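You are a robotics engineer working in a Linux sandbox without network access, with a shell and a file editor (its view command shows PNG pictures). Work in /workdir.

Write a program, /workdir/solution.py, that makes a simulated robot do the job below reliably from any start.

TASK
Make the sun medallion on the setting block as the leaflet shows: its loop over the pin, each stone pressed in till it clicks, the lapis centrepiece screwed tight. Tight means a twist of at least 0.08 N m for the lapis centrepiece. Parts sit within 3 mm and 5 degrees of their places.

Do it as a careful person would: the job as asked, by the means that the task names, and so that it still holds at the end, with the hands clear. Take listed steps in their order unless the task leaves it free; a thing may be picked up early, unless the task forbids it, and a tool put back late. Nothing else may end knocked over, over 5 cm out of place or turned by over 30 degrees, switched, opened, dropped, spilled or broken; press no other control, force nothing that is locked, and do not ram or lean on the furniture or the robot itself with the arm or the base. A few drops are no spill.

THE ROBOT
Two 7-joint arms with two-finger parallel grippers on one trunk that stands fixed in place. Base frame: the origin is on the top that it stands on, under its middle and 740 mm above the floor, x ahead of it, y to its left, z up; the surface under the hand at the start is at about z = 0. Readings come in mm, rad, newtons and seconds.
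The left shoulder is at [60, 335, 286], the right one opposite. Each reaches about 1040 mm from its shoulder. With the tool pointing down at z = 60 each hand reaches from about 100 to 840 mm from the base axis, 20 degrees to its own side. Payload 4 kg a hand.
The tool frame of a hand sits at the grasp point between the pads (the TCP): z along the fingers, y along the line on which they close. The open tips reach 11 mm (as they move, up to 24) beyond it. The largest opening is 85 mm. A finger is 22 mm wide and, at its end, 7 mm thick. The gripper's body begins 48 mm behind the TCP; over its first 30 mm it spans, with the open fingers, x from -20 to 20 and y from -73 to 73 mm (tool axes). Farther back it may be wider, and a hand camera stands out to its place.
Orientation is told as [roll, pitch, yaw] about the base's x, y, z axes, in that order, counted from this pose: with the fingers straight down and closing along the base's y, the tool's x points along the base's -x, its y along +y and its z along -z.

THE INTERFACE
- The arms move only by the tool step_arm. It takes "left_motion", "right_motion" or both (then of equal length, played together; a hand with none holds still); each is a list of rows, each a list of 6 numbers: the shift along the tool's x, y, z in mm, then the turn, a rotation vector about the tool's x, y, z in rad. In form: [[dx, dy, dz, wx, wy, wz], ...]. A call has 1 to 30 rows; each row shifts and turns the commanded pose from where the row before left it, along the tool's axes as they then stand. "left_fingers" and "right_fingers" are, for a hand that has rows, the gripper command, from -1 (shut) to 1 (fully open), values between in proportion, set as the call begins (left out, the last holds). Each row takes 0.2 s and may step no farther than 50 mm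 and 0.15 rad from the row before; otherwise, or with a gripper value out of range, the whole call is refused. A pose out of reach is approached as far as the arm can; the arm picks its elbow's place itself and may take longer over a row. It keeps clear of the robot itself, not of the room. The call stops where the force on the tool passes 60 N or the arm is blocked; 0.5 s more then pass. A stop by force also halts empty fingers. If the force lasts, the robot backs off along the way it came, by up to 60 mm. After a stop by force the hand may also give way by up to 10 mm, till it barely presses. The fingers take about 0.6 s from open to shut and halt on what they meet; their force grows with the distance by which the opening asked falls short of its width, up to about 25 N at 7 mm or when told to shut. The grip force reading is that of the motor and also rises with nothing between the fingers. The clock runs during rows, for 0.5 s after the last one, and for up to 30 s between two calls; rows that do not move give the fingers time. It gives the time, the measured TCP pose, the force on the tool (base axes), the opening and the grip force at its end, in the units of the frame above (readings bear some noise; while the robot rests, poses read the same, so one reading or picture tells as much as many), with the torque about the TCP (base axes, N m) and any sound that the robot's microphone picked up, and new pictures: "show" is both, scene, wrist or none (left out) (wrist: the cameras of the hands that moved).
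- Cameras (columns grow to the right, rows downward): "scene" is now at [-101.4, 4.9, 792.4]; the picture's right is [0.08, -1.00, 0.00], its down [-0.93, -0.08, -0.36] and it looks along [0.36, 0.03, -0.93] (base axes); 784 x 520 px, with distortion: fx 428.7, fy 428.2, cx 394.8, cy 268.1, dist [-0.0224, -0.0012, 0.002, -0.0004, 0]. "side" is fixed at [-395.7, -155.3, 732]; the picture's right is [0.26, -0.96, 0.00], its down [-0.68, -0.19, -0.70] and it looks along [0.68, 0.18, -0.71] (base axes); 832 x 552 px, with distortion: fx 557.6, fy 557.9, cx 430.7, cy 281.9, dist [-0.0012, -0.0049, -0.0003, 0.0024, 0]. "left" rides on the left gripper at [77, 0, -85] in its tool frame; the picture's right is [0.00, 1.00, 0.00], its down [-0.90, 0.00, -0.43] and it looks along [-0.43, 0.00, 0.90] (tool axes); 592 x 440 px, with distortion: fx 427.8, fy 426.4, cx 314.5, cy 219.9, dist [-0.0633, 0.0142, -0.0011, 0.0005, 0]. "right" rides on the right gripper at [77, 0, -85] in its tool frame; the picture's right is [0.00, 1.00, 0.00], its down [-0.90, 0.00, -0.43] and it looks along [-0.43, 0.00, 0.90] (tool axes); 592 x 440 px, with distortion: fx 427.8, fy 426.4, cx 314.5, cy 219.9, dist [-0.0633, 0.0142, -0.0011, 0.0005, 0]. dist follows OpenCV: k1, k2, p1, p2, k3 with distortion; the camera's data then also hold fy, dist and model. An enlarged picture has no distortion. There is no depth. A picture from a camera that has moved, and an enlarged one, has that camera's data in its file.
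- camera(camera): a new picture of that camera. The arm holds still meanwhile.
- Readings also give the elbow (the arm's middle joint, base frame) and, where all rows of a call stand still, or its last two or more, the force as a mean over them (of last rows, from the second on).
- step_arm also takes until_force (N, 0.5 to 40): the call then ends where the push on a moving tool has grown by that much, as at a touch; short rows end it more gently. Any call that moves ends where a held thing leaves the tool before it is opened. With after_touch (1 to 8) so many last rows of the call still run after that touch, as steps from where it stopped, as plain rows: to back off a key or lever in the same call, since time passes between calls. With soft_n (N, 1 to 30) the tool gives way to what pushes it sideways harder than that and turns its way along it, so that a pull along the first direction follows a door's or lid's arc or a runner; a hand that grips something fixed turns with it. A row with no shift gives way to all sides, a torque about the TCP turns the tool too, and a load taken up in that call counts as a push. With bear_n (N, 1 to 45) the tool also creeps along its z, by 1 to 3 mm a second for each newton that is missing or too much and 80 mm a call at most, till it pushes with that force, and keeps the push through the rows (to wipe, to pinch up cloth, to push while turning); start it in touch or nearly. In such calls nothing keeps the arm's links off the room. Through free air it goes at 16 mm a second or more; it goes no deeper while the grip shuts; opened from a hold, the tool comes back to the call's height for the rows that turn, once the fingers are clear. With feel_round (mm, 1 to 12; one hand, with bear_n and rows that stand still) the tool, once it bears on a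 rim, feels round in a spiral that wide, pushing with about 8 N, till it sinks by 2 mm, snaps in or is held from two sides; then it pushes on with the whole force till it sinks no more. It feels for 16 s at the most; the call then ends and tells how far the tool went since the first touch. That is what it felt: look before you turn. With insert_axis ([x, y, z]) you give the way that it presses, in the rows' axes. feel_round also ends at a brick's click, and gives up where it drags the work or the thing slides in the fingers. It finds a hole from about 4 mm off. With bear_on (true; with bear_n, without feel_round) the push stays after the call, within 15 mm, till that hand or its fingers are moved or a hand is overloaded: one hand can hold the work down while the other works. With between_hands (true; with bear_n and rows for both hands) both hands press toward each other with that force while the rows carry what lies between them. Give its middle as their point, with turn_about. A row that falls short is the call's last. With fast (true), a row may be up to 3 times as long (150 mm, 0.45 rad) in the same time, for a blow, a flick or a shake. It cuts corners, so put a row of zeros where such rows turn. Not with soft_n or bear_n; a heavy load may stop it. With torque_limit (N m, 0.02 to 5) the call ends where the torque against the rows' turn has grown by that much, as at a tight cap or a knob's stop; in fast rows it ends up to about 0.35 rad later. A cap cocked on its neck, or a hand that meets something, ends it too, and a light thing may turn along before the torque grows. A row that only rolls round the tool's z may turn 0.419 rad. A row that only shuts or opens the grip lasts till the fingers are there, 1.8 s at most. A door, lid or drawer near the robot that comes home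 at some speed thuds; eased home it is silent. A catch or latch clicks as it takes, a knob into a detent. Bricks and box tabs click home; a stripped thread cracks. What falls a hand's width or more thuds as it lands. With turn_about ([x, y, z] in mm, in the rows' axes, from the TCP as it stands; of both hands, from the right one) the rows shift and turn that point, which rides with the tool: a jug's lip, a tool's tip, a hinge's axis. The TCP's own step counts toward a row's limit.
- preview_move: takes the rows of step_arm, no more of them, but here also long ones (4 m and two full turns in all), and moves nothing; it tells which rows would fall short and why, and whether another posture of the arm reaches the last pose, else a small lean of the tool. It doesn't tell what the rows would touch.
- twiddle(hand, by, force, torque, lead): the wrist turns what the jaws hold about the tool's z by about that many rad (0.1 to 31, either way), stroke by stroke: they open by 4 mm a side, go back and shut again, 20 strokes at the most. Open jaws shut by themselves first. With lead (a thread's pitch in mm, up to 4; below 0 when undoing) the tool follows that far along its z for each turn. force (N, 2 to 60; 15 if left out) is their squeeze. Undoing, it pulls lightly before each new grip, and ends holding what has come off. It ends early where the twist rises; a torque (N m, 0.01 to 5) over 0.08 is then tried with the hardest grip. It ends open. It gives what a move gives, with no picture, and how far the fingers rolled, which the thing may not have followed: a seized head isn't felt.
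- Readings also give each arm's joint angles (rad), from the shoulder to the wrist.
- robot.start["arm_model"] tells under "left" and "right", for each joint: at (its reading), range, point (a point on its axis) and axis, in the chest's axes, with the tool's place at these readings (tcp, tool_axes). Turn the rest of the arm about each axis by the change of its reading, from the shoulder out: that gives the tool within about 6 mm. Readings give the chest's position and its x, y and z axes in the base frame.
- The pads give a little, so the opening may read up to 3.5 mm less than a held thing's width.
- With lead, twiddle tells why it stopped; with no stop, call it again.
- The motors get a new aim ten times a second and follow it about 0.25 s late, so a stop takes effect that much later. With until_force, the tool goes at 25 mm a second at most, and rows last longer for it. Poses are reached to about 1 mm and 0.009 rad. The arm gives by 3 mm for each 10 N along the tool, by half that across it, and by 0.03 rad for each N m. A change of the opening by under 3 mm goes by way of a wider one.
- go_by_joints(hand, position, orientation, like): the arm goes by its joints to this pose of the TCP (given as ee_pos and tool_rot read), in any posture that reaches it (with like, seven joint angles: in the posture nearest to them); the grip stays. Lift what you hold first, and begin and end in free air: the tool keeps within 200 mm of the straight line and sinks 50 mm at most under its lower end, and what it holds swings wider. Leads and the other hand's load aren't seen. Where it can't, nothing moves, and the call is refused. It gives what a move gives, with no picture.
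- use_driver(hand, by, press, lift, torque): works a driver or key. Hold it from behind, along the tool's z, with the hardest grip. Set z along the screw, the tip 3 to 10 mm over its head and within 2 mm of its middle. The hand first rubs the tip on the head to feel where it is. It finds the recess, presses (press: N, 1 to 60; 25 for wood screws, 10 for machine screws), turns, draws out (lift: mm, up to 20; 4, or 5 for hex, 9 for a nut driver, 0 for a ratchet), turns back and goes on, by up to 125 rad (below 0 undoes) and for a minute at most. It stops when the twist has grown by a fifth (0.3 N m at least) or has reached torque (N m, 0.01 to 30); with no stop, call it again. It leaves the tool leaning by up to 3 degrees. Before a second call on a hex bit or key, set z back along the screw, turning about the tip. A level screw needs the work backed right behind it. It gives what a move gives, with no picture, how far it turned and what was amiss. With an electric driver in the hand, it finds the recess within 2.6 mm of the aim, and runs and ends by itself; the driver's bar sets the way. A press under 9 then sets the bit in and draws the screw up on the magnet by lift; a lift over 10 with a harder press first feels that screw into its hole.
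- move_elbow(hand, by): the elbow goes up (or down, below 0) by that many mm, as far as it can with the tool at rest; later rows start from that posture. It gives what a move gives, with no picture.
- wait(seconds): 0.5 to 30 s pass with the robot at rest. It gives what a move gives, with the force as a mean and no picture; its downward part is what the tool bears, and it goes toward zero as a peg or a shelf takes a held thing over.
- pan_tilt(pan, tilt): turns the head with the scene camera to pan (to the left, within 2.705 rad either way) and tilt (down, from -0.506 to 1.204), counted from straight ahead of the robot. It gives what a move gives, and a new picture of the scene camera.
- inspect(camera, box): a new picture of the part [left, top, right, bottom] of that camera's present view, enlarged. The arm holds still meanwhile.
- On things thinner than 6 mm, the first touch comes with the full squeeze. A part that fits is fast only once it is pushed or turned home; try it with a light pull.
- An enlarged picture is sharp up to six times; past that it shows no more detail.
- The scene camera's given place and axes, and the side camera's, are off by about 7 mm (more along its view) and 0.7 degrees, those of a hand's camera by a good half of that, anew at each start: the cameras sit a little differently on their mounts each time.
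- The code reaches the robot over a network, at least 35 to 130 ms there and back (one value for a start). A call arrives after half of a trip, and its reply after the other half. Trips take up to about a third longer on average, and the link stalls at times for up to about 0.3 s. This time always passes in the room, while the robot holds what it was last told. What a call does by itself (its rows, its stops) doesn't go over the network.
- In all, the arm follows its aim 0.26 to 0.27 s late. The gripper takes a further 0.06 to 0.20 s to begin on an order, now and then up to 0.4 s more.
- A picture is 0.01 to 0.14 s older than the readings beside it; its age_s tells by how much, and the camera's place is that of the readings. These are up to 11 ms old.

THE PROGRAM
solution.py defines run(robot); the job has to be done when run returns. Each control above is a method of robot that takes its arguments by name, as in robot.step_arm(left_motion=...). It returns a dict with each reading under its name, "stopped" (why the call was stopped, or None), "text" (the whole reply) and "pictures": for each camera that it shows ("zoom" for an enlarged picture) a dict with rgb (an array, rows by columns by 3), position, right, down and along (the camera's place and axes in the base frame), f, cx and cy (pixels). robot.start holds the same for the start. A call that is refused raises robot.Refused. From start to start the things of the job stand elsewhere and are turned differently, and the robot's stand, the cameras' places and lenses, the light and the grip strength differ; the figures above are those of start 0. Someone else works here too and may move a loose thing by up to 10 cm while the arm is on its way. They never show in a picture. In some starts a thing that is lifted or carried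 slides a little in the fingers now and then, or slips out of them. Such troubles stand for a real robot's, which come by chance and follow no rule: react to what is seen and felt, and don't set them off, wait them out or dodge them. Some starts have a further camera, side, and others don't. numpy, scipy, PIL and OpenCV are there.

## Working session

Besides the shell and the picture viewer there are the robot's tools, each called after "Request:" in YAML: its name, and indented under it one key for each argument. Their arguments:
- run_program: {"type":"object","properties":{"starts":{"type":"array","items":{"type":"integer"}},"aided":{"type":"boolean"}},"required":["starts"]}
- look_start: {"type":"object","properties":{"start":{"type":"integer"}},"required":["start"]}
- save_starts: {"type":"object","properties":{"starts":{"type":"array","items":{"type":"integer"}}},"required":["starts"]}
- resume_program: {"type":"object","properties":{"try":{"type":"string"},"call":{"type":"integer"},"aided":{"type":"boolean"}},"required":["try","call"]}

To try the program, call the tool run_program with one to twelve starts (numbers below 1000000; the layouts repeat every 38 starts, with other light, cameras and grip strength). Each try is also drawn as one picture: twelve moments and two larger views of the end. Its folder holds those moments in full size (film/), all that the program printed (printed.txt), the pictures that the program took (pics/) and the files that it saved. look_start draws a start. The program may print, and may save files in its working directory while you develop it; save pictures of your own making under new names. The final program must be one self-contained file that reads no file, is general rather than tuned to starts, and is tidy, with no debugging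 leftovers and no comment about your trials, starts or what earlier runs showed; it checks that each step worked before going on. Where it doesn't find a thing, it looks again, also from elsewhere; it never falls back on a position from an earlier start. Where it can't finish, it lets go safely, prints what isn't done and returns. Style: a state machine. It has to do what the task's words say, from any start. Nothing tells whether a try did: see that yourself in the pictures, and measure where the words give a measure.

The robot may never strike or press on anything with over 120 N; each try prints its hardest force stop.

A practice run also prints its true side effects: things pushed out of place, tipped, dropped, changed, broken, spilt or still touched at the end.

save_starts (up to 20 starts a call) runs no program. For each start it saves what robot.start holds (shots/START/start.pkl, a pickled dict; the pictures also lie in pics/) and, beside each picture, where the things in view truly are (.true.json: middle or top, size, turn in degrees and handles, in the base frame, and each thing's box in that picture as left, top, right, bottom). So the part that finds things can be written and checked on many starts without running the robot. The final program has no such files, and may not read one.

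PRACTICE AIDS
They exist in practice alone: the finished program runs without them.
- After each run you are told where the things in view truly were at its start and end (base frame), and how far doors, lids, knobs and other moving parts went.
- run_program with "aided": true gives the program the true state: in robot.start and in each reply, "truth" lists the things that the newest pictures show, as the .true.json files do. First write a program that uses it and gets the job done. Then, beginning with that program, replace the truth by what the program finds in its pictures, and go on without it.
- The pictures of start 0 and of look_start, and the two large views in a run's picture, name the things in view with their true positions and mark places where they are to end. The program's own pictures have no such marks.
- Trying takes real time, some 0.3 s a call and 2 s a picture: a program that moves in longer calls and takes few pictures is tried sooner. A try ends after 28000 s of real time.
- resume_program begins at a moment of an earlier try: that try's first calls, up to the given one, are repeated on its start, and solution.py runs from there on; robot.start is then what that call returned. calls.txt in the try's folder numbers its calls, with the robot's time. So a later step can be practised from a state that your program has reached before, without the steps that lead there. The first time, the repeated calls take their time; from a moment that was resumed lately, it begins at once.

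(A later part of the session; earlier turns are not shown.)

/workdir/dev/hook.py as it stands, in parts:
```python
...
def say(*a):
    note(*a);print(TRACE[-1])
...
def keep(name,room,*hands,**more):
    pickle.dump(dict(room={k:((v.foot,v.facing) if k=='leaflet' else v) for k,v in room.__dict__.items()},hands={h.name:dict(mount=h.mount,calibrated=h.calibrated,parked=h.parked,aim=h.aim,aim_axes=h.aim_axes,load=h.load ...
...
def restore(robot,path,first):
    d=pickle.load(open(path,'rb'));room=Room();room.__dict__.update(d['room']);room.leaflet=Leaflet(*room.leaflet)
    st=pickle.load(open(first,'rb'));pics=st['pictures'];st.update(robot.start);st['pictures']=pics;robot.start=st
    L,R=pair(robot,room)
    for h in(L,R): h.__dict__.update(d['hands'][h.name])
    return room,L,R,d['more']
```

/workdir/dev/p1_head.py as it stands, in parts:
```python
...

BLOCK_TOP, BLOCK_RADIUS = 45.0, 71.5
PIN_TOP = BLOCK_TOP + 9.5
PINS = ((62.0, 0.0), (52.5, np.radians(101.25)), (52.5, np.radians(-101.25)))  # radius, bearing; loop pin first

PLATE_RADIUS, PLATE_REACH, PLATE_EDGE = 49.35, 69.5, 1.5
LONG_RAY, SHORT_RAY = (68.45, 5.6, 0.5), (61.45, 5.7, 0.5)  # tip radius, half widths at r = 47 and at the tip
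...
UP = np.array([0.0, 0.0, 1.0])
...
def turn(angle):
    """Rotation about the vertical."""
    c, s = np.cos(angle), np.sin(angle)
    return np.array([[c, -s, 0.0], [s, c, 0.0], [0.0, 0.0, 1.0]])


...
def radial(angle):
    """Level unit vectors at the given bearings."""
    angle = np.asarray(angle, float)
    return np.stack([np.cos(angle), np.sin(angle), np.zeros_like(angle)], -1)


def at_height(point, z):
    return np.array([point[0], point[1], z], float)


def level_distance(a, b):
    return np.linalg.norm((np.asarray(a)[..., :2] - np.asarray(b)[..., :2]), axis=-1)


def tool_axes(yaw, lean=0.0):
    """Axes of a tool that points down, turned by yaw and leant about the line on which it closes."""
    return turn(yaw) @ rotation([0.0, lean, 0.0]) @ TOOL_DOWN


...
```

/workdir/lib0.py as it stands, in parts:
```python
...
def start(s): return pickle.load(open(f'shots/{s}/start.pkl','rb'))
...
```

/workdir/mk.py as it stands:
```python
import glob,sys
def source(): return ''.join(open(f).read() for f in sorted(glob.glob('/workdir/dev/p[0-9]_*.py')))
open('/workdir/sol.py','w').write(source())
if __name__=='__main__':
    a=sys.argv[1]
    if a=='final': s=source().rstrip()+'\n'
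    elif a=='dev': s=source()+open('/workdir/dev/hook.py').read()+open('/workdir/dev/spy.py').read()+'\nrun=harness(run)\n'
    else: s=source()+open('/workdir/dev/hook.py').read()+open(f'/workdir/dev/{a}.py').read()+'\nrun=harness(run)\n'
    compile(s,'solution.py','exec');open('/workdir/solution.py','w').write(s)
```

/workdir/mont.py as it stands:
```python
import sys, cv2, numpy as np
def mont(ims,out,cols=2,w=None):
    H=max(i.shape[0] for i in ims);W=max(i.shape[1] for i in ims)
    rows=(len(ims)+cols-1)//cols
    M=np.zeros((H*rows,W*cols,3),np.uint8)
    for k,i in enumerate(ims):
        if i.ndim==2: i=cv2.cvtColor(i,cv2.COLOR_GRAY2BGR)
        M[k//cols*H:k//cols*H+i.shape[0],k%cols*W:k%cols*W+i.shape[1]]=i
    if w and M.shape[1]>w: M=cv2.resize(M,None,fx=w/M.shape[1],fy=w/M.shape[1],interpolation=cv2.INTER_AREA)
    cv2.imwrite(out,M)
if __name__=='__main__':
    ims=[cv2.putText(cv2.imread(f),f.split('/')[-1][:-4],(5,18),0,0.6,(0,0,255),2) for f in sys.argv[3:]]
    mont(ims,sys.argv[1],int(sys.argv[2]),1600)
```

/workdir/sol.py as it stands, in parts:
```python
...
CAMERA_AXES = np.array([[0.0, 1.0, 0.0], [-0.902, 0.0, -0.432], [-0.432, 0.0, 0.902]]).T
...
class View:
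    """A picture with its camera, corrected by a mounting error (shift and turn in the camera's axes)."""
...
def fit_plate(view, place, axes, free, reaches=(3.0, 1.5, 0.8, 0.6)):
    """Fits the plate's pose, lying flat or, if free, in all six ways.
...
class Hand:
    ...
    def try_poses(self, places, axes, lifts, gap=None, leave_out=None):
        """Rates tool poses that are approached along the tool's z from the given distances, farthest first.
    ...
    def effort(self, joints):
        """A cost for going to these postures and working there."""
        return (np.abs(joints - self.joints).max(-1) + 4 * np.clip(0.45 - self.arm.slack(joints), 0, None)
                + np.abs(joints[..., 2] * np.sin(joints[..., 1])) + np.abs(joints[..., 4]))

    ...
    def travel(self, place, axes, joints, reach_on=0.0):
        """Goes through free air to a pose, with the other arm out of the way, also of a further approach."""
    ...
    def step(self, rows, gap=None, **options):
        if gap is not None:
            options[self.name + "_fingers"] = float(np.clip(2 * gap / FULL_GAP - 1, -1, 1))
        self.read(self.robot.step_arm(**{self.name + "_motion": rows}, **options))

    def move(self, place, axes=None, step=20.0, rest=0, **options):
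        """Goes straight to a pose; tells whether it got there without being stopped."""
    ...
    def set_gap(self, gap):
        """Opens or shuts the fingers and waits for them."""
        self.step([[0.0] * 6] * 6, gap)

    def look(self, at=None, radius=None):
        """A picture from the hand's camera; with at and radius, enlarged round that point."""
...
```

```bash
cd /workdir; cat runs/006_start10/trace.txt | cut -c1-260; tail -5 runs/006_start10/calls.txt | cut -c1-200
```

```text
[1]   go_by r t4.3 p[185.9, -298.0, 440.2] r[0.005, 0.0, -0.783] F[0.2, -0.3, 0.5] T[0.0, -0.03, -0.01] g85.1/0.0 q7 1.99   
[2]   go_by l t18.8 p[459.9, 62.4, 135.3] r[0.002, 0.002, -1.658] F[-0.4, -0.4, -0.1] T[0.02, 0.01, 0.05] g85.1/0.0 q7 -2.056   
[3]   step_ l t19.5 p[459.9, 62.4, 135.3] r[0.002, 0.002, -1.658] F[0.8, 0.9, -0.3] T[-0.01, 0.0, -0.02] g85.1/0.1 q7 -2.056   
[4]    pic 0 run
[5]   go_by l t24.7 p[456.4, 116.7, 200.2] r[0.003, 0.002, -3.054] F[-0.3, -0.6, -0.3] T[0.02, 0.0, 0.04] g85.1/0.1 q7 -0.581   
[6]   step_ l t25.4 p[456.4, 116.7, 199.9] r[0.003, 0.002, -3.054] F[-0.6, 0.3, -0.6] T[-0.03, -0.01, -0.01] g85.1/0.1 q7 -0.583   
[7]    pic 1 run
[8]   go_by l t30.1 p[458.4, 75.6, 124.9] r[0.0, 0.002, 1.829] F[0.2, 0.3, 0.7] T[0.0, -0.02, 0.05] g85.1/0.0 q7 0.726   
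[9]   step_ l t30.8 p[458.4, 75.5, 125.1] r[0.0, 0.002, 1.831] F[-0.1, 0.4, 0.4] T[-0.03, 0.01, 0.0] g85.1/0.1 q7 0.726   
[10]    pic 2 run
[11]   go_by l t35.6 p[393.9, 102.0, 189.7] r[0.0, 0.0, 0.424] F[0.4, -0.4, -0.2] T[-0.04, -0.03, 0.01] g85.1/0.0 q7 2.098   
[12]   step_ l t36.4 p[393.9, 101.9, 189.7] r[0.0, 0.0, 0.424] F[0.7, 0.7, -0.7] T[0.0, 0.0, 0.0] g85.1/0.1 q7 2.098   
[13]    pic 3 run
[13] mount [ 0.51  1.02 -1.14] [-2.44 -5.14  5.21] [435.09  65.28  45.  ] 0.88
[13] pins 0.07 2.76
[14]   step_ l t39.5 p[393.9, 101.9, 189.6] r[0.0, 0.0, 0.424] F[0.5, -0.1, 0.9] T[-0.02, -0.02, -0.02] g0.0/17.8 q7 2.098 {'left_fingers': -1.0}  
[15]   step_ l t41.2 p[434.7, 66.3, 83.2] r[0.002, 0.0, 0.424] F[-0.2, -0.7, 0.1] T[-0.02, -0.03, 0.01] g0.0/17.2 q7 2.086   
[16]   step_ l t43.8 p[435.5, 65.3, 69.9] r[0.0, 0.0, 0.426] F[-0.3, 0.8, 1.5] T[0.03, 0.03, -0.01] g0.0/17.8 q7 2.08 {'until_force': 2} stopped in row 10 (left hand): the force on the tool changed by as much as was asked; the commanded pose now l 
[17] block touch [435.5  65.3  69.9] [-0.3  0.8  1.5]
[18]   step_ l t46.7 p[435.6, 64.6, 130.3] r[-0.002, 0.0, 0.424] F[-0.4, -0.6, -0.1] T[-0.01, 0.02, -0.02] g0.0/18.0 q7 2.075   
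[19]   step_ l t49.3 p[435.5, 64.6, 130.5] r[0.0, 0.0, 0.426] F[0.1, 0.4, -0.1] T[0.02, 0.0, 0.01] g85.3/0.1 q7 2.073 {'left_fingers': 1.0}  
[20]   go_by l t51.8 p[415.9, 297.8, 110.2] r[0.002, -0.002, 1.573] F[0.0, -0.3, 0.1] T[0.0, 0.03, 0.01] g85.3/0.0 q7 1.466   
[21]   step_ l t52.6 p[416.0, 297.9, 110.2] r[0.002, -0.002, 1.571] F[0.7, -0.1, 0.8] T[0.0, 0.02, 0.01] g85.3/0.0 q7 1.466   
[22]    pic 4 run
[22] rough (array([416. , 298.5,   0. ]), np.float64(1.5358897417550104), np.float64(0.054218231885780455))
[22] plate [415.78 298.53   0.  ] 87.73 0.81
[23]   step_ l t55.3 p[416.0, 297.9, 110.1] r[0.002, -0.002, 1.571] F[0.3, 0.4, 0.7] T[0.0, 0.02, 0.02] g0.0/17.1 q7 1.466 {'left_fingers': -1.0}  
[24]   step_ l t56.5 p[414.7, 298.1, 54.1] r[0.003, -0.002, 1.571] F[-0.3, -1.2, 0.0] T[-0.01, -0.03, 0.01] g0.0/18.1 q7 1.456   
[25]   step_ l t57.2 p[414.9, 298.2, 49.5] r[0.002, -0.002, 1.571] F[-1.3, 0.5, -0.9] T[0.02, -0.03, 0.01] g0.0/17.9 q7 1.456   
[26]   step_ l t58.9 p[415.3, 298.4, 43.9] r[0.002, -0.002, 1.571] F[-0.5, -0.2, 0.9] T[0.0, 0.0, -0.02] g0.0/17.5 q7 1.454 {'until_force': 2} stopped in row 5 (left hand): the force on the tool changed by as much as was asked; the commanded pose now li 
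[26] plate touch [415.3 298.4  43.9] [-0.5 -0.2  0.9]
[27]    pic 5 run
[28]   step_ l t59.7 p[415.6, 298.5, 55.2] r[0.0, -0.002, 1.571] F[-0.3, 1.0, 0.3] T[-0.01, 0.01, 0.0] g0.0/17.8 q7 1.454   
[29]   step_ l t60.5 p[416.5, 316.4, 55.0] r[0.002, -0.002, 1.571] F[-0.2, 0.4, -1.0] T[0.0, -0.02, -0.01] g0.0/17.5 q7 1.497   
[30]   step_ l t61.5 p[416.4, 317.3, 34.3] r[0.003, -0.002, 1.571] F[0.6, 0.1, 0.3] T[-0.02, 0.0, 0.04] g0.0/18.1 q7 1.492   
[31]   step_ l t62.9 p[416.0, 317.2, 31.2] r[0.002, -0.002, 1.571] F[0.1, 0.7, 0.6] T[-0.02, 0.04, 0.03] g0.0/17.8 q7 1.491 {'until_force': 2} stopped in row 4 (left hand): the force on the tool changed by as much as was asked; the commanded pose now li 
[31] plate touch [416.  317.2  31.2] [0.1 0.7 0.6]
[32]    pic 6 run
[33]   step_ l t63.9 p[416.2, 317.6, 54.5] r[0.002, -0.002, 1.571] F[-1.1, -0.5, 0.2] T[0.02, 0.02, -0.02] g0.0/17.8 q7 1.491   
[34]   step_ l t65.5 p[415.7, 298.4, 60.6] r[0.002, -0.002, 1.571] F[-0.1, -0.1, -1.0] T[0.02, 0.02, 0.0] g28.0/0.0 q7 1.442 {'left_fingers': -0.3411764705882353}  
[34] kept s1 at call 34
30 61.5 s step_arm
31 62.9 s step_arm
32 62.9 s inspect
33 63.9 s step_arm
34 65.5 s step_arm
```

```bash
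cd /workdir; sed -i 's/BLOCK_TOP, BLOCK_RADIUS = 45.0, 71.5/BLOCK_TOP, BLOCK_RADIUS = 46.0, 71.5/; s/PIN_TOP = BLOCK_TOP + 9.5/PIN_TOP = BLOCK_TOP + 8.4/' dev/p1_head.py
cat > dev/e4.py <<'EOF'
def goto(h,place,axes,reach_on=0):
    q,c=h.try_poses(place,axes,[0])
    h.travel(np.array(place,float),axes,q[0],reach_on)
def yawof(ax): return np.arctan2(ax[1,0],ax[0,0])
def run(robot):
    room,L,R,_=restore(robot,'/workdir/runs/006_start10/s1.pkl','/workdir/shots/10/start.pkl');CALLS[0]=34
    p,b=room.plate;room.block[2]=46
    A=tool_axes(b+np.pi);goto(L,at_height(p,62),A)
    L.move(at_height(p,36),step=10);L.move(at_height(p,25),until_force=3,step=2);say('down',L.place,L.stopped)
    L.move(at_height(p,max(28.5,L.place[2]+0.7)));L.look()
    L.set_gap(0);say('grip',L.gap,L.place);v=L.look()
    def meas(tag,pl,ax):
        v=L.look();pl,ax,q=fit_plate(v,pl,ax,True)
        say(tag,pl,np.degrees(Rotation.from_matrix(ax).as_euler('xyz')),q,'in hand',L.axes.T@(pl-L.place),L.force,L.gap);return L.axes.T@(pl-L.place),L.axes.T@ax
    h,ha=meas('gripped',p,turn(b))
    L.move(at_height(p,100),step=10,rest=2);h,ha=meas('lifted',L.place+L.axes@h,L.axes@ha)
    room.plate=None
    A=turn(room.block_turn)@ha.T;P=at_height(room.block,46+25)-A@h
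    goto(L,P,A);L.step([[0.]*6]);h,ha=meas('over',L.place+L.axes@h,L.axes@ha)
    A=turn(room.block_turn)@ha.T;P=at_height(room.block,46+12)-A@h
    L.move(P,A,step=3,rest=2);h,ha=meas('near',L.place+L.axes@h,L.axes@ha)
    L.move(P-18*UP,step=2,until_force=4);h,ha=meas('down',L.place+L.axes@h,L.axes@ha)
    L.set_gap(28);L.look();L.move(at_height(L.aim,115),step=10,rest=2)
    v=L.look(room.block,85);pl,ax,q=fit_plate(v,room.block,turn(room.block_turn),True);say('placed',pl,np.degrees(Rotation.from_matrix(ax).as_euler('xyz')),q)
    room.medallion=True
    keep('s2',room,L,R)
EOF
python3 mk.py e4
```

```text
(no output)
```

Request:
resume_program:
  try: "006_start10"
  call: 34
  aided: true

```text
start 10: the program ran to its end; ended at 98 s after 21 calls; force stops 0; side effects: none; picture: runs/007_start10/film.png
truly, at the start (base frame, mm): brass sun plate middle [416.0, 298.0, 10.0], turned -2.0 degrees; carnelian stone middle [356.0, 92.0, 7.0], turned 18.0 degrees; carnelian stone middle [442.0, -254.0, 7.0], turned -1.0 degrees; howlite stone middle [390.0, -268.0, 7.0], turned 66.0 degrees; howlite stone middle [370.0, -80.0, 7.0], turned 18.0 degrees; turquoise stone middle [399.0, -35.0, 7.0], turned -89.0 degrees; turquoise stone middle [453.0, -99.0, 7.0], turned -144.0 degrees; amethyst stone middle [241.0, -59.0, 7.0], turned 2.0 degrees; amethyst stone middle [391.0, 153.0, 7.0], turned 129.0 degrees; lapis centrepiece middle [319.0, 34.0, 10.0], turned -122.0 degrees; leaflet middle [636.0, 65.0, 133.0], turned -90.0 degrees
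truly, at the end (base frame, mm): brass sun plate middle [435.0, 65.0, 56.0], turned -90.0 degrees; carnelian stone middle [356.0, 92.0, 7.0], turned 18.0 degrees; carnelian stone middle [442.0, -254.0, 7.0], turned -1.0 degrees; howlite stone middle [390.0, -268.0, 7.0], turned 66.0 degrees; howlite stone middle [370.0, -80.0, 7.0], turned 18.0 degrees; turquoise stone middle [399.0, -35.0, 7.0], turned -89.0 degrees; turquoise stone middle [453.0, -99.0, 7.0], turned -144.0 degrees; amethyst stone middle [241.0, -59.0, 7.0], turned 2.0 degrees; amethyst stone middle [391.0, 153.0, 7.0], turned 129.0 degrees; lapis centrepiece middle [319.0, 34.0, 10.0], turned -122.0 degrees; leaflet middle [636.0, 65.0, 133.0], turned -90.0 degrees
[37] down [417.  299.   26.6] stopped in row 6 (left hand): the force on the tool changed by as much as was asked; the commanded pose now lies on the row's line, as far along as the tool got
[40] grip 16.20 [415.7 298.6  28.6]
[42] gripped [416.02 298.42   2.04] [ 0.09 -0.03 87.76] 0.86 in hand [-0.12  0.38 26.56] [-0.2  1.3  0. ] 16.20
[44] lifted [415.14 297.63  72.1 ] [ 0.22  0.1  87.77] 0.82 in hand [-0.4   0.51 27.4 ] [ 0.3 -0.4 -2.7] 16.20
[47] over [434.75  66.01  70.77] [ 0.17 -0.08 -0.15] 0.89 in hand [-0.69 -0.21 27.63] [-0.9  0.7 -2.7] 16.20
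[49] near [435.18  66.06  58.75] [ 0.02  0.49 -0.12] 0.61 in hand [-0.66 -0.16 27.05] [ 0.  -0.2 -3.2] 16.20
[51] down [435.58  65.59  48.18] [ 0.16  0.44 -0.12] 0.69 in hand [-0.37  0.01 26.32] [-0.4 -0.2 -3. ] 16.20
[55] placed [435.37  65.75  48.28] [ 0.18  0.17 -0.15] 0.88
[55] kept s2 at call 55
calls 55 pics 9 sim 97.7 real 34 cpu 2
```

```bash
cd /workdir; cat > lg.py <<'EOF'
import pickle,cv2,sys,glob,numpy as np
from mont import mont
def load(r):
    f=glob.glob(f'/workdir/runs/{int(r):03d}_*/log.pkl')[0];L=pickle.load(open(f,'rb'))
    for l in L:
        if l['picture']['rgb'].ndim<3: l['picture']['rgb']=cv2.imdecode(l['picture']['rgb'],1)
    return L
if __name__=='__main__':
    L=load(sys.argv[1]);idx=[int(a) for a in sys.argv[3:]] or range(len(L))
    mont([cv2.putText(L[i]['picture']['rgb'][:,:,::-1].copy(),f"{i} {L[i]['tag']} z{L[i]['place'][2]:.0f}",(5,18),0,0.6,(0,0,255),2) for i in idx],'v/a.png',int(sys.argv[2]),1700)
EOF
python3 lg.py 7 3; cut -c1-250 runs/007_start10/trace.txt | grep -v pic
```

```text
[35]   go_by l t75.1 p[415.8, 298.9, 62.0] r[-0.002, -0.002, -1.614] F[0.0, 0.8, 0.9] T[-0.01, 0.03, -0.02] g28.1/0.0 q7 -1.62   
[36]   step_ l t76.3 p[416.3, 298.7, 35.6] r[-0.004, -0.002, -1.614] F[-0.2, 0.0, -0.7] T[-0.02, -0.03, -0.01] g28.1/0.0 q7 -1.616   
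[37]   step_ l t78.3 p[417.0, 299.0, 26.6] r[-0.002, -0.002, -1.614] F[-1.0, -1.0, 0.2] T[0.03, -0.01, -0.02] g28.1/0.0 q7 -1.614 {'until_force': 3} stopped in row 6 (left hand): the force on the tool changed by as much as was asked; the commanded po
[37] down [417.  299.   26.6] stopped in row 6 (left hand): the force on the tool changed by as much as was asked; the commanded pose now lies on the row's line, as far along as the tool got
[38]   step_ l t79.1 p[415.8, 298.6, 28.6] r[-0.002, -0.002, -1.614] F[1.0, 0.8, 0.8] T[-0.01, -0.02, 0.02] g28.1/0.0 q7 -1.614   
[40]   step_ l t81.4 p[415.7, 298.6, 28.6] r[-0.002, -0.002, -1.606] F[-0.2, 1.3, 0.0] T[-0.02, -0.02, 0.06] g16.2/22.3 q7 -1.62 {'left_fingers': -1.0}  
[40] grip 16.20 [415.7 298.6  28.6]
[42] gripped [416.02 298.42   2.04] [ 0.09 -0.03 87.76] 0.86 in hand [-0.12  0.38 26.56] [-0.2  1.3  0. ] 16.20
[43]   step_ l t84.2 p[414.7, 298.1, 99.5] r[-0.002, -0.002, -1.606] F[0.3, -0.4, -2.7] T[0.01, 0.02, -0.01] g16.2/21.9 q7 -1.613   
[44] lifted [415.14 297.63  72.1 ] [ 0.22  0.1  87.77] 0.82 in hand [-0.4   0.51 27.4 ] [ 0.3 -0.4 -2.7] 16.20
[45]   go_by l t88.0 p[435.4, 65.7, 98.2] r[0.0, -0.002, -3.131] F[0.7, 0.7, -3.2] T[0.03, 0.01, 0.0] g16.2/21.8 q7 -0.623   
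[46]   step_ l t88.8 p[435.5, 65.8, 98.4] r[0.0, -0.002, -3.14] F[-0.9, 0.7, -2.7] T[-0.02, 0.02, 0.0] g16.2/22.1 q7 -0.616   
[47] over [434.75  66.01  70.77] [ 0.17 -0.08 -0.15] 0.89 in hand [-0.69 -0.21 27.63] [-0.9  0.7 -2.7] 16.20
[48]   step_ l t91.0 p[435.9, 65.9, 85.8] r[0.0, -0.002, -3.14] F[0.0, -0.2, -3.2] T[0.01, -0.04, -0.02] g16.2/21.7 q7 -0.616   
[49] near [435.18  66.06  58.75] [ 0.02  0.49 -0.12] 0.61 in hand [-0.66 -0.16 27.05] [ 0.  -0.2 -3.2] 16.20
[50]   step_ l t93.4 p[436.0, 65.6, 74.5] r[0.0, -0.002, -3.14] F[-0.4, -0.2, -3.0] T[-0.01, 0.02, 0.02] g16.2/22.0 q7 -0.616 {'until_force': 4} stopped in row 8 (left hand): the force on the tool changed by as much as was asked; the commanded pose n
[51] down [435.58  65.59  48.18] [ 0.16  0.44 -0.12] 0.69 in hand [-0.37  0.01 26.32] [-0.4 -0.2 -3. ] 16.20
[52]   step_ l t95.7 p[436.1, 65.6, 74.4] r[0.0, -0.002, -3.14] F[-0.1, -0.1, 0.9] T[-0.01, -0.03, 0.0] g28.3/0.1 q7 -0.616 {'left_fingers': -0.3411764705882353}  
[54]   step_ l t97.7 p[435.9, 65.2, 115.0] r[0.0, -0.002, -3.14] F[0.4, -0.1, 0.9] T[0.0, 0.01, 0.01] g28.3/0.1 q7 -0.616   
[55] placed [435.37  65.75  48.28] [ 0.18  0.17 -0.15] 0.88
[55] kept s2 at call 55
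```

View /workdir/v/a.png

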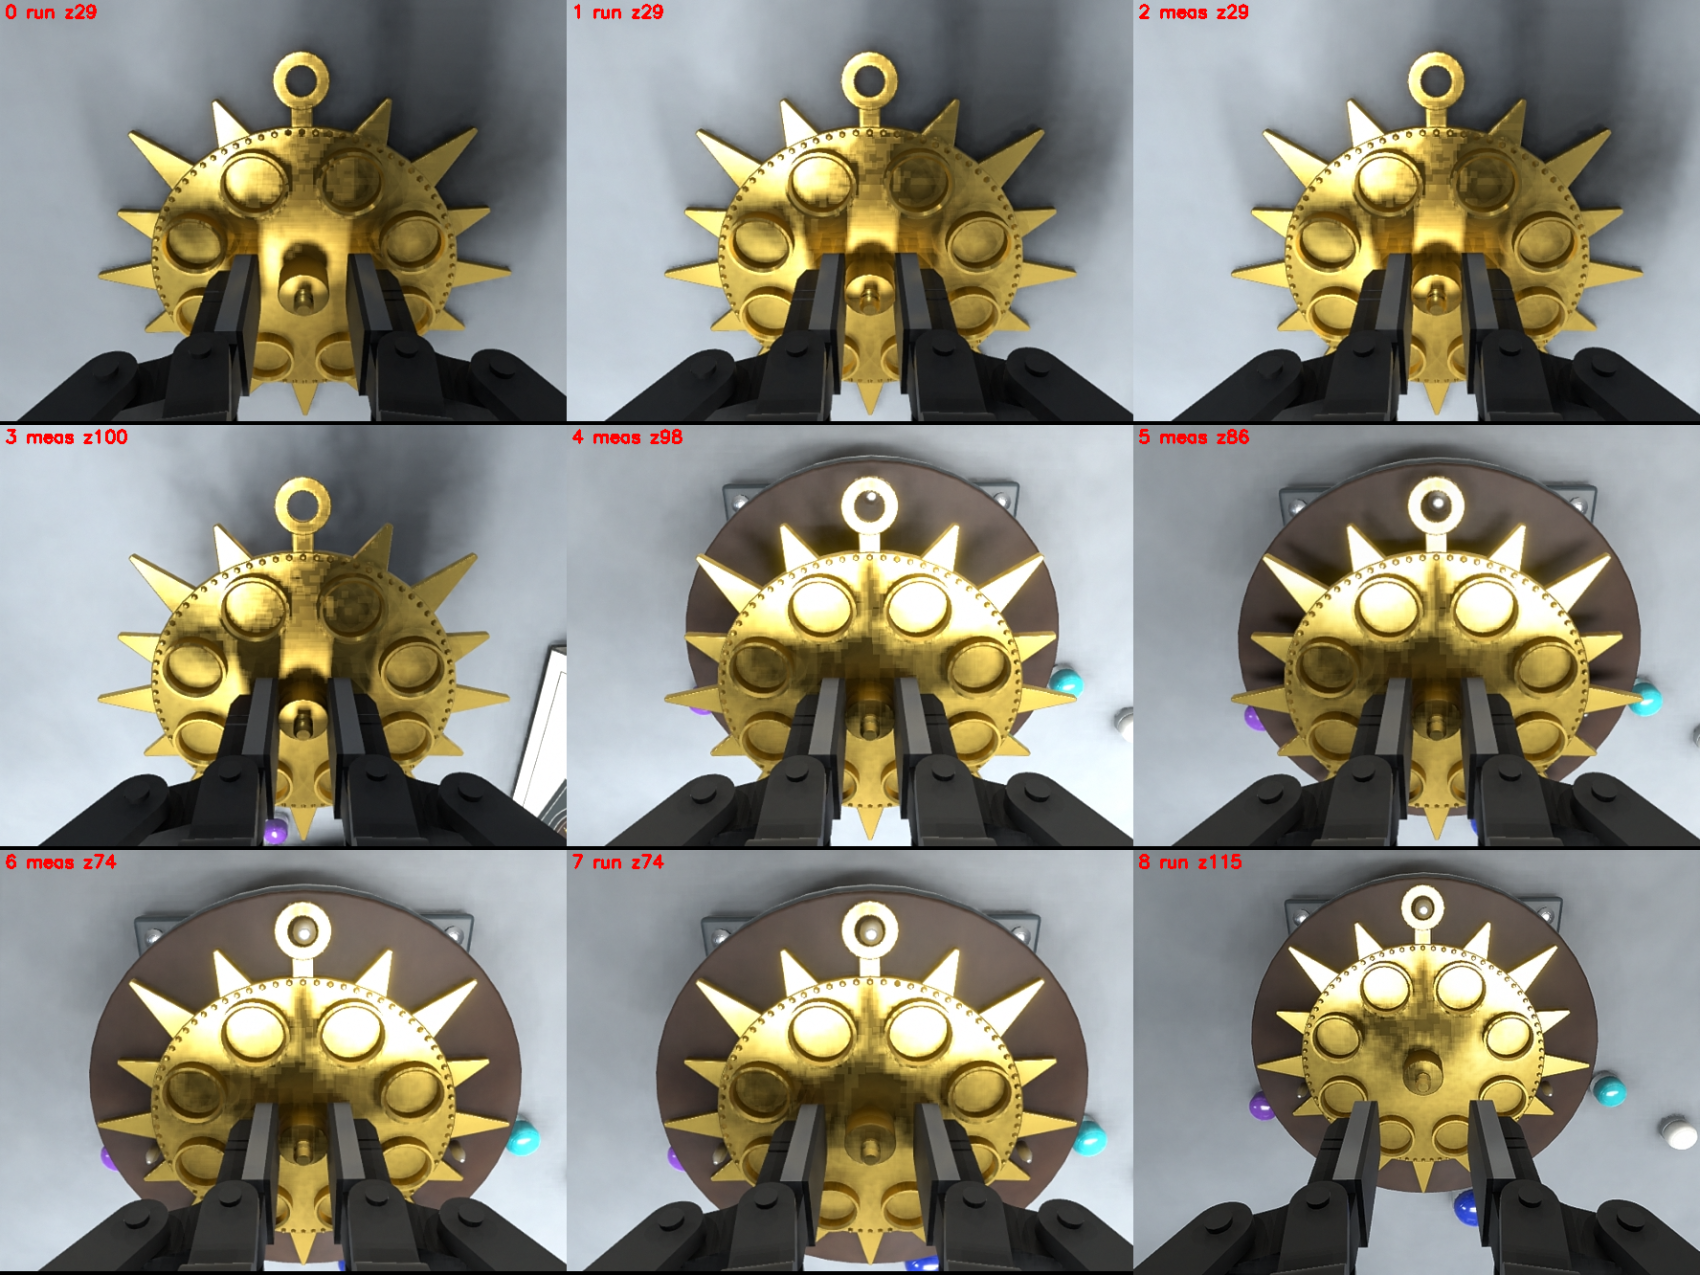

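```bash
cd /workdir; cat > t12.py <<'EOF'
import mk,sol
from sol import *
from lg import load
np.set_printoptions(precision=3,suppress=True,linewidth=200)
A=load(6)+load(7)
for l in A:
    p=l['picture'];v=View(p)
    print(l['tag'],l['axes'].T@(v.origin-l['place']),Rotation.from_matrix(CAMERA_AXES.T@l['axes'].T@v.axes).as_rotvec()*1000,p.get('age_s'),p['right'],p['position'])
print(p.keys())
EOF
python3 t12.py
```

```text
run [ 76.979   0.379 -84.146] [ 2.604 -2.051  0.769] 0.105 [ 0.996 -0.089  0.001] [466.8 138.9 219.6]
run [ 76.996  -0.128 -84.247] [ 1.153 -1.194  0.109] 0.115 [ 0.087 -0.996  0.002] [532.9 123.8 284.3]
run [ 76.771  -0.095 -84.047] [-0.077 -1.453  0.72 ] 0.114 [-0.967 -0.256 -0.001] [478.2   1.5 209.3]
run [ 77.108  -0.194 -84.1  ] [1.369 0.668 0.198] 0.127 [-0.411  0.911  0.001] [323.7  70.  273.8]
run [ 76.932  -0.216 -84.155] [ 0.077 -0.016  0.532] 0.115 [-1.     0.     0.002] [416.4 220.8 194.2]
run [ 76.632  -0.216 -84.254] [-0.056  0.244  1.025] 0.128 [-1.     0.001  0.003] [415.7 221.6 128. ]
run [ 76.731  -0.016 -84.354] [-0.37  -0.248  0.84 ] 0.131 [-1.     0.001  0.002] [416.2 240.3 115.4]
run [ 77.124   0.293 -84.355] [ 3.692 -1.647  0.971] 0.123 [ 0.999 -0.045 -0.003] [419.6 375.8 112.8]
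run [ 77.093   0.212 -84.255] [ 3.571 -0.937  0.308] 0.126 [ 0.999 -0.036 -0.003] [418.8 375.8 112.7]
meas [ 77.093   0.212 -84.255] [ 3.569 -1.054  0.332] 0.129 [ 0.999 -0.036 -0.003] [418.8 375.8 112.7]
meas [ 77.096   0.312 -84.255] [ 3.544 -1.362  0.362] 0.122 [ 0.999 -0.036 -0.003] [417.9 375.3 183.6]
meas [ 77.032  -0.377 -84.454] [ 1.824 -1.058 -0.117] 0.108 [ 0.001 -1.    -0.001] [512.7  66.3 182.7]
meas [ 77.132  -0.277 -84.354] [ 1.689 -1.103 -0.239] 0.115 [ 0.001 -1.    -0.001] [513.2  66.3 170. ]
meas [ 77.132  -0.077 -84.254] [ 1.287 -1.27  -0.165] 0.128 [ 0.001 -1.    -0.001] [513.3  65.8 158.6]
run [ 77.032  -0.077 -84.354] [ 1.377 -1.365 -0.187] 0.114 [ 0.001 -1.    -0.001] [513.3  65.8 158.6]
run [ 77.132  -0.377 -84.354] [ 1.824 -1.153 -0.189] 0.131 [ 0.001 -1.    -0.001] [513.2  65.7 199.2]
dict_keys(['position', 'right', 'down', 'along', 'f', 'cx', 'cy', 'age_s', 'rgb'])
```

```bash
cd /workdir; sed -i 's/PLATE_EDGE = 49.35, 69.5, 1.5/PLATE_EDGE = 49.35, 69.5, 3.0/' dev/p1_head.py
cat > dev/ex.py <<'EOF'
def goto(h,place,axes,reach_on=0):
    q,c=h.try_poses(place,axes,[0])
    h.travel(np.array(place,float),axes,q[0],reach_on)
def yawof(ax): return np.arctan2(ax[1,0],ax[0,0])
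def best(h,p,z,yaws,gap,lift=80):
    A=np.array([tool_axes(y) for y in yaws]);q,c=h.try_poses(np.tile(at_height(p,z),(len(A),1)),A,[lift,30,0],gap,p)
    return A[np.argmax(np.minimum(c,8)-h.effort(q))]
EOF
cat dev/ex.py > dev/e5.py; cat >> dev/e5.py <<'EOF'
def run(robot):
    room,L,R,_=restore(robot,'/workdir/runs/007_start10/s2.pkl','/workdir/shots/10/start.pkl');CALLS[0]=55
    C=np.array([435.35,65.7,46]);b=np.radians(-0.15)
    for P,seat,off in(((356,92),22.5,0),((391,153),-22.5,1.0),((399,-35),67.5,2.0)):
        P=at_height(P,0);A=best(L,P,30,np.arange(24)*np.pi/12,28)
        goto(L,at_height(P,110),A);L.step([[0.]*6]);L.look(P+7*UP,30)
        L.move(at_height(P,50),step=15);L.look(P+7*UP,25);L.move(at_height(P,29.6),step=5,rest=2);L.look(P+7*UP,20)
        L.set_gap(0);L.look(P+7*UP,20);L.move(at_height(P,110),step=15,rest=2);L.look(L.place-22*UP,20)
        room.loose=[l for l in room.loose if level_distance(l[1],P)>5]
        a=b+np.radians(seat);S=C+36.4*radial(a)
        A=best(L,S,46+3+29.6,[a+np.pi/2,a-np.pi/2],24,30)
        S=S+A[:,1]*off
        goto(L,at_height(S,100),A);L.move(at_height(S,86),step=3,rest=2);L.look();L.look(S+7*UP,20)
        L.move(at_height(S,70),step=1,until_force=3);say('touch',L.place,L.place-S,L.force);L.look(S+7*UP,20)
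        for i in range(12):
            L.move(L.aim-0.8*UP,rest=1);say('   ',L.aim[2],L.place-S,L.force,L.gap)
            if 'click' in L.said or L.force[2]>25: break
        L.look(S+7*UP,20)
        L.set_gap(24);L.move(at_height(S,115),step=10,rest=1);L.look(C,70)
    keep('s3',room,L,R)
EOF
python3 mk.py e5
```

```text
(no output)
```

Request:
resume_program:
  try: "007_start10"
  call: 55
  aided: true

```text
start 10: the program ran to its end; ended at 204 s after 99 calls; force stops 0; side effects: none; picture: runs/008_start10/film.png
truly, at the start (base frame, mm): brass sun plate middle [416.0, 298.0, 10.0], turned -2.0 degrees; carnelian stone middle [356.0, 92.0, 7.0], turned 18.0 degrees; carnelian stone middle [442.0, -254.0, 7.0], turned -1.0 degrees; howlite stone middle [390.0, -268.0, 7.0], turned 66.0 degrees; howlite stone middle [370.0, -80.0, 7.0], turned 18.0 degrees; turquoise stone middle [399.0, -35.0, 7.0], turned -89.0 degrees; turquoise stone middle [453.0, -99.0, 7.0], turned -144.0 degrees; amethyst stone middle [241.0, -59.0, 7.0], turned 2.0 degrees; amethyst stone middle [391.0, 153.0, 7.0], turned 129.0 degrees; lapis centrepiece middle [319.0, 34.0, 10.0], turned -122.0 degrees; leaflet middle [636.0, 65.0, 133.0], turned -90.0 degrees
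truly, at the end (base frame, mm): brass sun plate middle [434.0, 65.0, 56.0], turned -91.0 degrees; carnelian stone middle [468.0, 79.0, 56.0], turned -34.0 degrees; carnelian stone middle [442.0, -254.0, 7.0], turned -1.0 degrees; howlite stone middle [390.0, -268.0, 7.0], turned 66.0 degrees; howlite stone middle [370.0, -80.0, 7.0], turned 18.0 degrees; turquoise stone middle [449.0, 99.0, 58.0], turned 25.0 degrees; turquoise stone middle [453.0, -99.0, 7.0], turned -144.0 degrees; amethyst stone middle [241.0, -59.0, 7.0], turned 2.0 degrees; amethyst stone middle [468.0, 51.0, 56.0], turned 77.0 degrees; lapis centrepiece middle [319.0, 34.0, 10.0], turned -122.0 degrees; leaflet middle [636.0, 65.0, 133.0], turned -90.0 degrees
[71] touch [468.9  79.9  79. ] [-0.12  0.36 33.  ] [-0.4 -0.8 -2.6]
[73]     78.20 [ 0.38 -0.24 33.2 ] [ 0.6  0.3 -0.6] 15.50
[74]     77.40 [ 0.28 -0.34 33.2 ] [-1.2  1.   2.9] 15.50
[75]     76.60 [ 0.28 -0.34 33.2 ] [-1.   1.1  4.8] 15.50
[76]     75.80 [ 0.28 -0.34 33.2 ] [-0.8  1.4  5.3] 15.50
[77]     75.00 [ 0.28 -0.34 33.2 ] [-1.2  2.1  6.3] 15.50
[78]     74.20 [ 0.28 -0.34 33.2 ] [-2.3  2.1  8.9] 15.50
[79]     73.40 [ 0.28 -0.34 33.2 ] [-2.2  0.6  9.6] 15.50
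[80]     79.20 [ 0.28 -0.34 33.2 ] [-2.5  1.4 12.5] 15.50
[81]     78.40 [ 0.28 -0.34 33.1 ] [-3.1  2.5 13.5] 15.50
[82]     77.60 [ 0.28 -0.34 33.1 ] [-4.2  1.6 14.3] 15.50
[83]     76.80 [ 0.18 -0.64 32.1 ] [-3.2  1.2 12.3] 15.50
[84]     76.00 [ 0.18 -0.64 32.1 ] [-3.2  1.5 14.2] 15.50
[104] touch [467.7  52.   82. ] [-0.32 -0.07 36.  ] [ 0.4 -0.8 -0.1]
[106]     81.20 [ 0.08 -0.17 35.6 ] [ 0.4 -0.2  1.2] 15.60
[107]     80.40 [-0.52 -0.37 35.5 ] [ 1.3 -0.3  2.5] 15.60
[108]     79.60 [-0.22 -0.47 35.5 ] [ 1.4 -0.3  2. ] 15.60
[109]     78.80 [-0.42 -0.67 32.6 ] [ 0.3  0.4 -1. ] 15.60
[110]     78.00 [ 0.08 -0.07 32.5 ] [ 0.1 -1.5  1.5] 15.60
[111]     77.20 [-0.02  0.03 32.5 ] [-0.8 -2.1  3. ] 15.60
[112]     76.40 [-0.02 -0.07 32.5 ] [-0.9 -2.   1.7] 15.60
[113]     75.60 [ 0.08 -0.07 32.4 ] [-0.7 -0.4  4. ] 15.60
[114]     74.80 [ 0.18 -0.17 32.3 ] [-0.2 -1.3  5.9] 15.60
[115]     74.00 [ 0.28 -0.27 32.3 ] [-1.5 -0.3  7.7] 15.60
[116]     73.20 [ 0.38 -0.37 32.2 ] [-1.7  0.4  8.8] 15.60
[117]     72.40 [ 0.28 -0.57 32.2 ] [-1.6  0.8 13.1] 15.60
[137] touch [448.5  96.9  82.6] [-0.1  -0.55 36.6 ] [ 1.  -0.1  0.4]
[139]     81.80 [ 0.   -0.65 36.6 ] [-0.7  0.  -0.4] 16.00
[140]     81.00 [ 0.1  -0.75 36.6 ] [-0.5  0.6  2.4] 16.00
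[141]     80.20 [ 0.2  -0.75 36.6 ] [-1.2  0.4  4.6] 16.00
[142]     79.40 [ 0.4  -0.85 36.5 ] [-1.2  0.2  6.5] 16.00
[143]     78.60 [ 0.5  -1.05 36.6 ] [-1.   0.8  7.3] 16.00
[144]     77.80 [ 0.6  -1.15 36.6 ] [-0.5  0.9  8.8] 16.00
[145]     77.00 [ 0.6  -1.05 36.4 ] [-0.2  0.5  9.3] 16.00
[146]     82.40 [ 0.6  -1.05 36.4 ] [-0.2 -0.2  9.3] 16.00
[147]     81.60 [ 0.3  -0.85 36.  ] [ 0.1  1.  11.6] 16.00
[148]     80.80 [ 0.3  -0.75 35.9 ] [-1.1 -0.1 10.9] 16.00
[149]     80.00 [ 0.3  -0.45 35.3 ] [-1.6  0.9 12.2] 16.00
[150]     79.20 [ 0.1   0.15 34.2 ] [-2.8  1.1 12.3] 16.30
[154] kept s3 at call 154
calls 154 pics 30 sim 203.6 real 147 cpu 2
```

```bash
cd /workdir; python3 lg.py 8 4 0 2 3 4 5 6 7 8 9 16 17 18 26 27 28 29; cut -c1-250 runs/008_start10/trace.txt | grep -v "   pic" | sed -n 1,45p
```

```text
[56]   go_by l t99.3 p[355.6, 92.1, 110.5] r[0.0, 0.0, 2.88] F[0.0, 0.8, 1.0] T[-0.01, 0.03, -0.02] g28.3/0.0 q7 -0.421   
[57]   step_ l t100.1 p[356.0, 92.2, 110.3] r[0.0, -0.002, 2.882] F[-0.1, -0.4, -0.2] T[-0.02, -0.03, -0.01] g28.3/0.0 q7 -0.421   
[59]   step_ l t101.8 p[355.0, 91.8, 49.8] r[-0.002, -0.002, 2.88] F[0.2, -0.6, 0.4] T[-0.03, -0.02, 0.03] g28.3/0.1 q7 -0.424   
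[61]   step_ l t103.8 p[355.3, 92.7, 30.4] r[0.0, -0.002, 2.88] F[-0.3, -0.2, 0.3] T[0.0, 0.01, 0.01] g28.3/0.1 q7 -0.422   
[63]   step_ l t106.0 p[355.3, 92.6, 30.4] r[0.0, -0.002, 2.882] F[0.4, -0.2, -0.3] T[0.0, 0.02, -0.02] g15.5/22.2 q7 -0.422 {'left_fingers': -1.0}  
[65]   step_ l t108.3 p[355.1, 91.7, 109.1] r[0.0, -0.002, 2.88] F[0.1, -1.0, -0.1] T[0.0, -0.02, 0.03] g15.5/22.0 q7 -0.422   
[67]   go_by l t112.2 p[469.2, 80.0, 100.0] r[0.0, -0.003, 1.965] F[-0.4, 0.2, 0.3] T[0.01, 0.0, -0.01] g15.5/22.3 q7 0.634   
[68]   step_ l t114.2 p[468.9, 79.2, 85.6] r[0.0, -0.003, 1.965] F[0.5, -0.1, 0.8] T[-0.02, -0.02, -0.02] g15.5/21.5 q7 0.632   
[71]   step_ l t117.0 p[468.9, 79.9, 79.0] r[0.002, -0.003, 1.967] F[-0.4, -0.8, -2.6] T[0.02, -0.01, 0.01] g15.5/22.1 q7 0.632 {'until_force': 3} stopped in row 11 (left hand): the force on the tool changed by as much as was asked; the commanded pos
[71] touch [468.9  79.9  79. ] [-0.12  0.36 33.  ] [-0.4 -0.8 -2.6]
[73]   step_ l t118.0 p[469.4, 79.3, 79.2] r[0.0, -0.004, 1.965] F[0.6, 0.3, -0.6] T[-0.04, -0.05, -0.04] g15.5/22.3 q7 0.63   
[73]     78.20 [ 0.38 -0.24 33.2 ] [ 0.6  0.3 -0.6] 15.50
[74]   step_ l t119.0 p[469.3, 79.2, 79.2] r[0.0, -0.004, 1.965] F[-1.2, 1.0, 2.9] T[0.0, -0.01, -0.01] g15.5/21.6 q7 0.63   
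[74]     77.40 [ 0.28 -0.34 33.2 ] [-1.2  1.   2.9] 15.50
[75]   step_ l t120.0 p[469.3, 79.2, 79.2] r[0.0, -0.004, 1.965] F[-1.0, 1.1, 4.8] T[0.04, -0.01, -0.02] g15.5/21.9 q7 0.63   
[75]     76.60 [ 0.28 -0.34 33.2 ] [-1.   1.1  4.8] 15.50
[76]   step_ l t121.0 p[469.3, 79.2, 79.2] r[0.0, -0.004, 1.965] F[-0.8, 1.4, 5.3] T[0.04, 0.05, -0.02] g15.5/22.4 q7 0.63   
[76]     75.80 [ 0.28 -0.34 33.2 ] [-0.8  1.4  5.3] 15.50
[77]   step_ l t122.0 p[469.3, 79.2, 79.2] r[0.0, -0.004, 1.965] F[-1.2, 2.1, 6.3] T[0.05, 0.05, -0.01] g15.5/21.6 q7 0.63   
[77]     75.00 [ 0.28 -0.34 33.2 ] [-1.2  2.1  6.3] 15.50
[78]   step_ l t122.9 p[469.3, 79.2, 79.2] r[0.0, -0.004, 1.965] F[-2.3, 2.1, 8.9] T[0.06, 0.08, -0.04] g15.5/22.1 q7 0.63   
[78]     74.20 [ 0.28 -0.34 33.2 ] [-2.3  2.1  8.9] 15.50
[79]   step_ l t123.9 p[469.3, 79.2, 79.2] r[0.0, 0.0, 1.965] F[-2.2, 0.6, 9.6] T[-0.01, 0.08, 0.0] g15.5/21.4 q7 0.632   
[79]     73.40 [ 0.28 -0.34 33.2 ] [-2.2  0.6  9.6] 15.50
[80]   step_ l t124.9 p[469.3, 79.2, 79.2] r[0.0, 0.0, 1.965] F[-2.5, 1.4, 12.5] T[0.0, 0.05, -0.04] g15.5/21.8 q7 0.632   
[80]     79.20 [ 0.28 -0.34 33.2 ] [-2.5  1.4 12.5] 15.50
[81]   step_ l t125.9 p[469.3, 79.2, 79.1] r[0.0, 0.0, 1.965] F[-3.1, 2.5, 13.5] T[0.0, 0.12, 0.01] g15.5/21.6 q7 0.632   
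[81]     78.40 [ 0.28 -0.34 33.1 ] [-3.1  2.5 13.5] 15.50
[82]   step_ l t126.8 p[469.3, 79.2, 79.1] r[0.0, 0.0, 1.965] F[-4.2, 1.6, 14.3] T[0.01, 0.09, -0.02] g15.5/21.7 q7 0.632   
[82]     77.60 [ 0.28 -0.34 33.1 ] [-4.2  1.6 14.3] 15.50
[83]   step_ l t127.8 p[469.2, 78.9, 78.1] r[0.0, 0.0, 1.965] F[-3.2, 1.2, 12.3] T[0.04, 0.04, 0.02] g15.5/21.4 q7 0.632   
[83]     76.80 [ 0.18 -0.64 32.1 ] [-3.2  1.2 12.3] 15.50
[84]   step_ l t128.8 p[469.2, 78.9, 78.1] r[0.0, 0.0, 1.965] F[-3.2, 1.5, 14.2] T[0.01, 0.09, -0.02] g15.5/21.4 q7 0.632   
[84]     76.00 [ 0.18 -0.64 32.1 ] [-3.2  1.5 14.2] 15.50
[86]   step_ l t131.3 p[469.2, 78.9, 78.1] r[0.0, 0.0, 1.965] F[-0.8, 0.2, -0.4] T[0.01, 0.0, 0.03] g23.7/0.1 q7 0.632 {'left_fingers': -0.43529411764705883}  
[87]   step_ l t132.9 p[468.5, 79.6, 110.1] r[-0.002, 0.002, 1.965] F[-0.7, 0.0, 0.0] T[-0.01, -0.01, 0.01] g23.7/0.2 q7 0.628   
[89]   go_by l t134.6 p[391.3, 153.8, 109.9] r[-0.002, 0.005, 2.094] F[1.0, 0.6, -0.8] T[0.02, 0.0, -0.01] g23.7/0.0 q7 0.579   
[90]   step_ l t135.4 p[391.4, 153.4, 109.7] r[-0.002, 0.003, 2.093] F[-0.1, -0.6, 1.0] T[0.0, 0.03, -0.03] g23.7/0.0 q7 0.578   
[92]   step_ l t137.1 p[390.7, 153.0, 49.8] r[0.0, 0.002, 2.093] F[-0.2, -0.1, -0.7] T[0.0, -0.03, 0.01] g23.7/0.2 q7 0.578   
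[94]   step_ l t139.1 p[390.6, 153.1, 29.6] r[-0.002, 0.004, 2.093] F[-0.4, 0.7, -1.1] T[0.0, -0.03, 0.02] g23.7/0.0 q7 0.576   
[96]   step_ l t141.2 p[390.7, 153.1, 29.6] r[-0.002, 0.004, 2.093] F[0.1, 0.3, -0.4] T[-0.01, -0.02, -0.02] g15.6/21.5 q7 0.576 {'left_fingers': -1.0}  
[98]   step_ l t143.5 p[390.5, 152.4, 110.1] r[-0.002, 0.004, 2.093] F[-0.2, 0.6, -0.4] T[0.0, -0.01, 0.01] g15.6/21.8 q7 0.564   
[100]   go_by l t146.6 p[468.1, 52.2, 100.0] r[0.003, 0.0, 1.178] F[0.5, 0.5, -0.1] T[0.02, 0.02, 0.04] g15.6/21.8 q7 1.346   
[101]   step_ l t148.6 p[468.1, 52.3, 85.4] r[0.001, 0.0, 1.18] F[-0.1, -0.3, -0.2] T[0.02, 0.0, 0.0] g15.6/21.5 q7 1.342   
[104]   step_ l t151.0 p[467.7, 52.0, 82.0] r[0.001, 0.0, 1.18] F[0.4, -0.8, -0.1] T[0.01, 0.0, -0.01] g15.6/21.6 q7 1.34 {'until_force': 3} stopped in row 8 (left hand): the force on the tool changed by as much as was asked; the commanded pose now l
```

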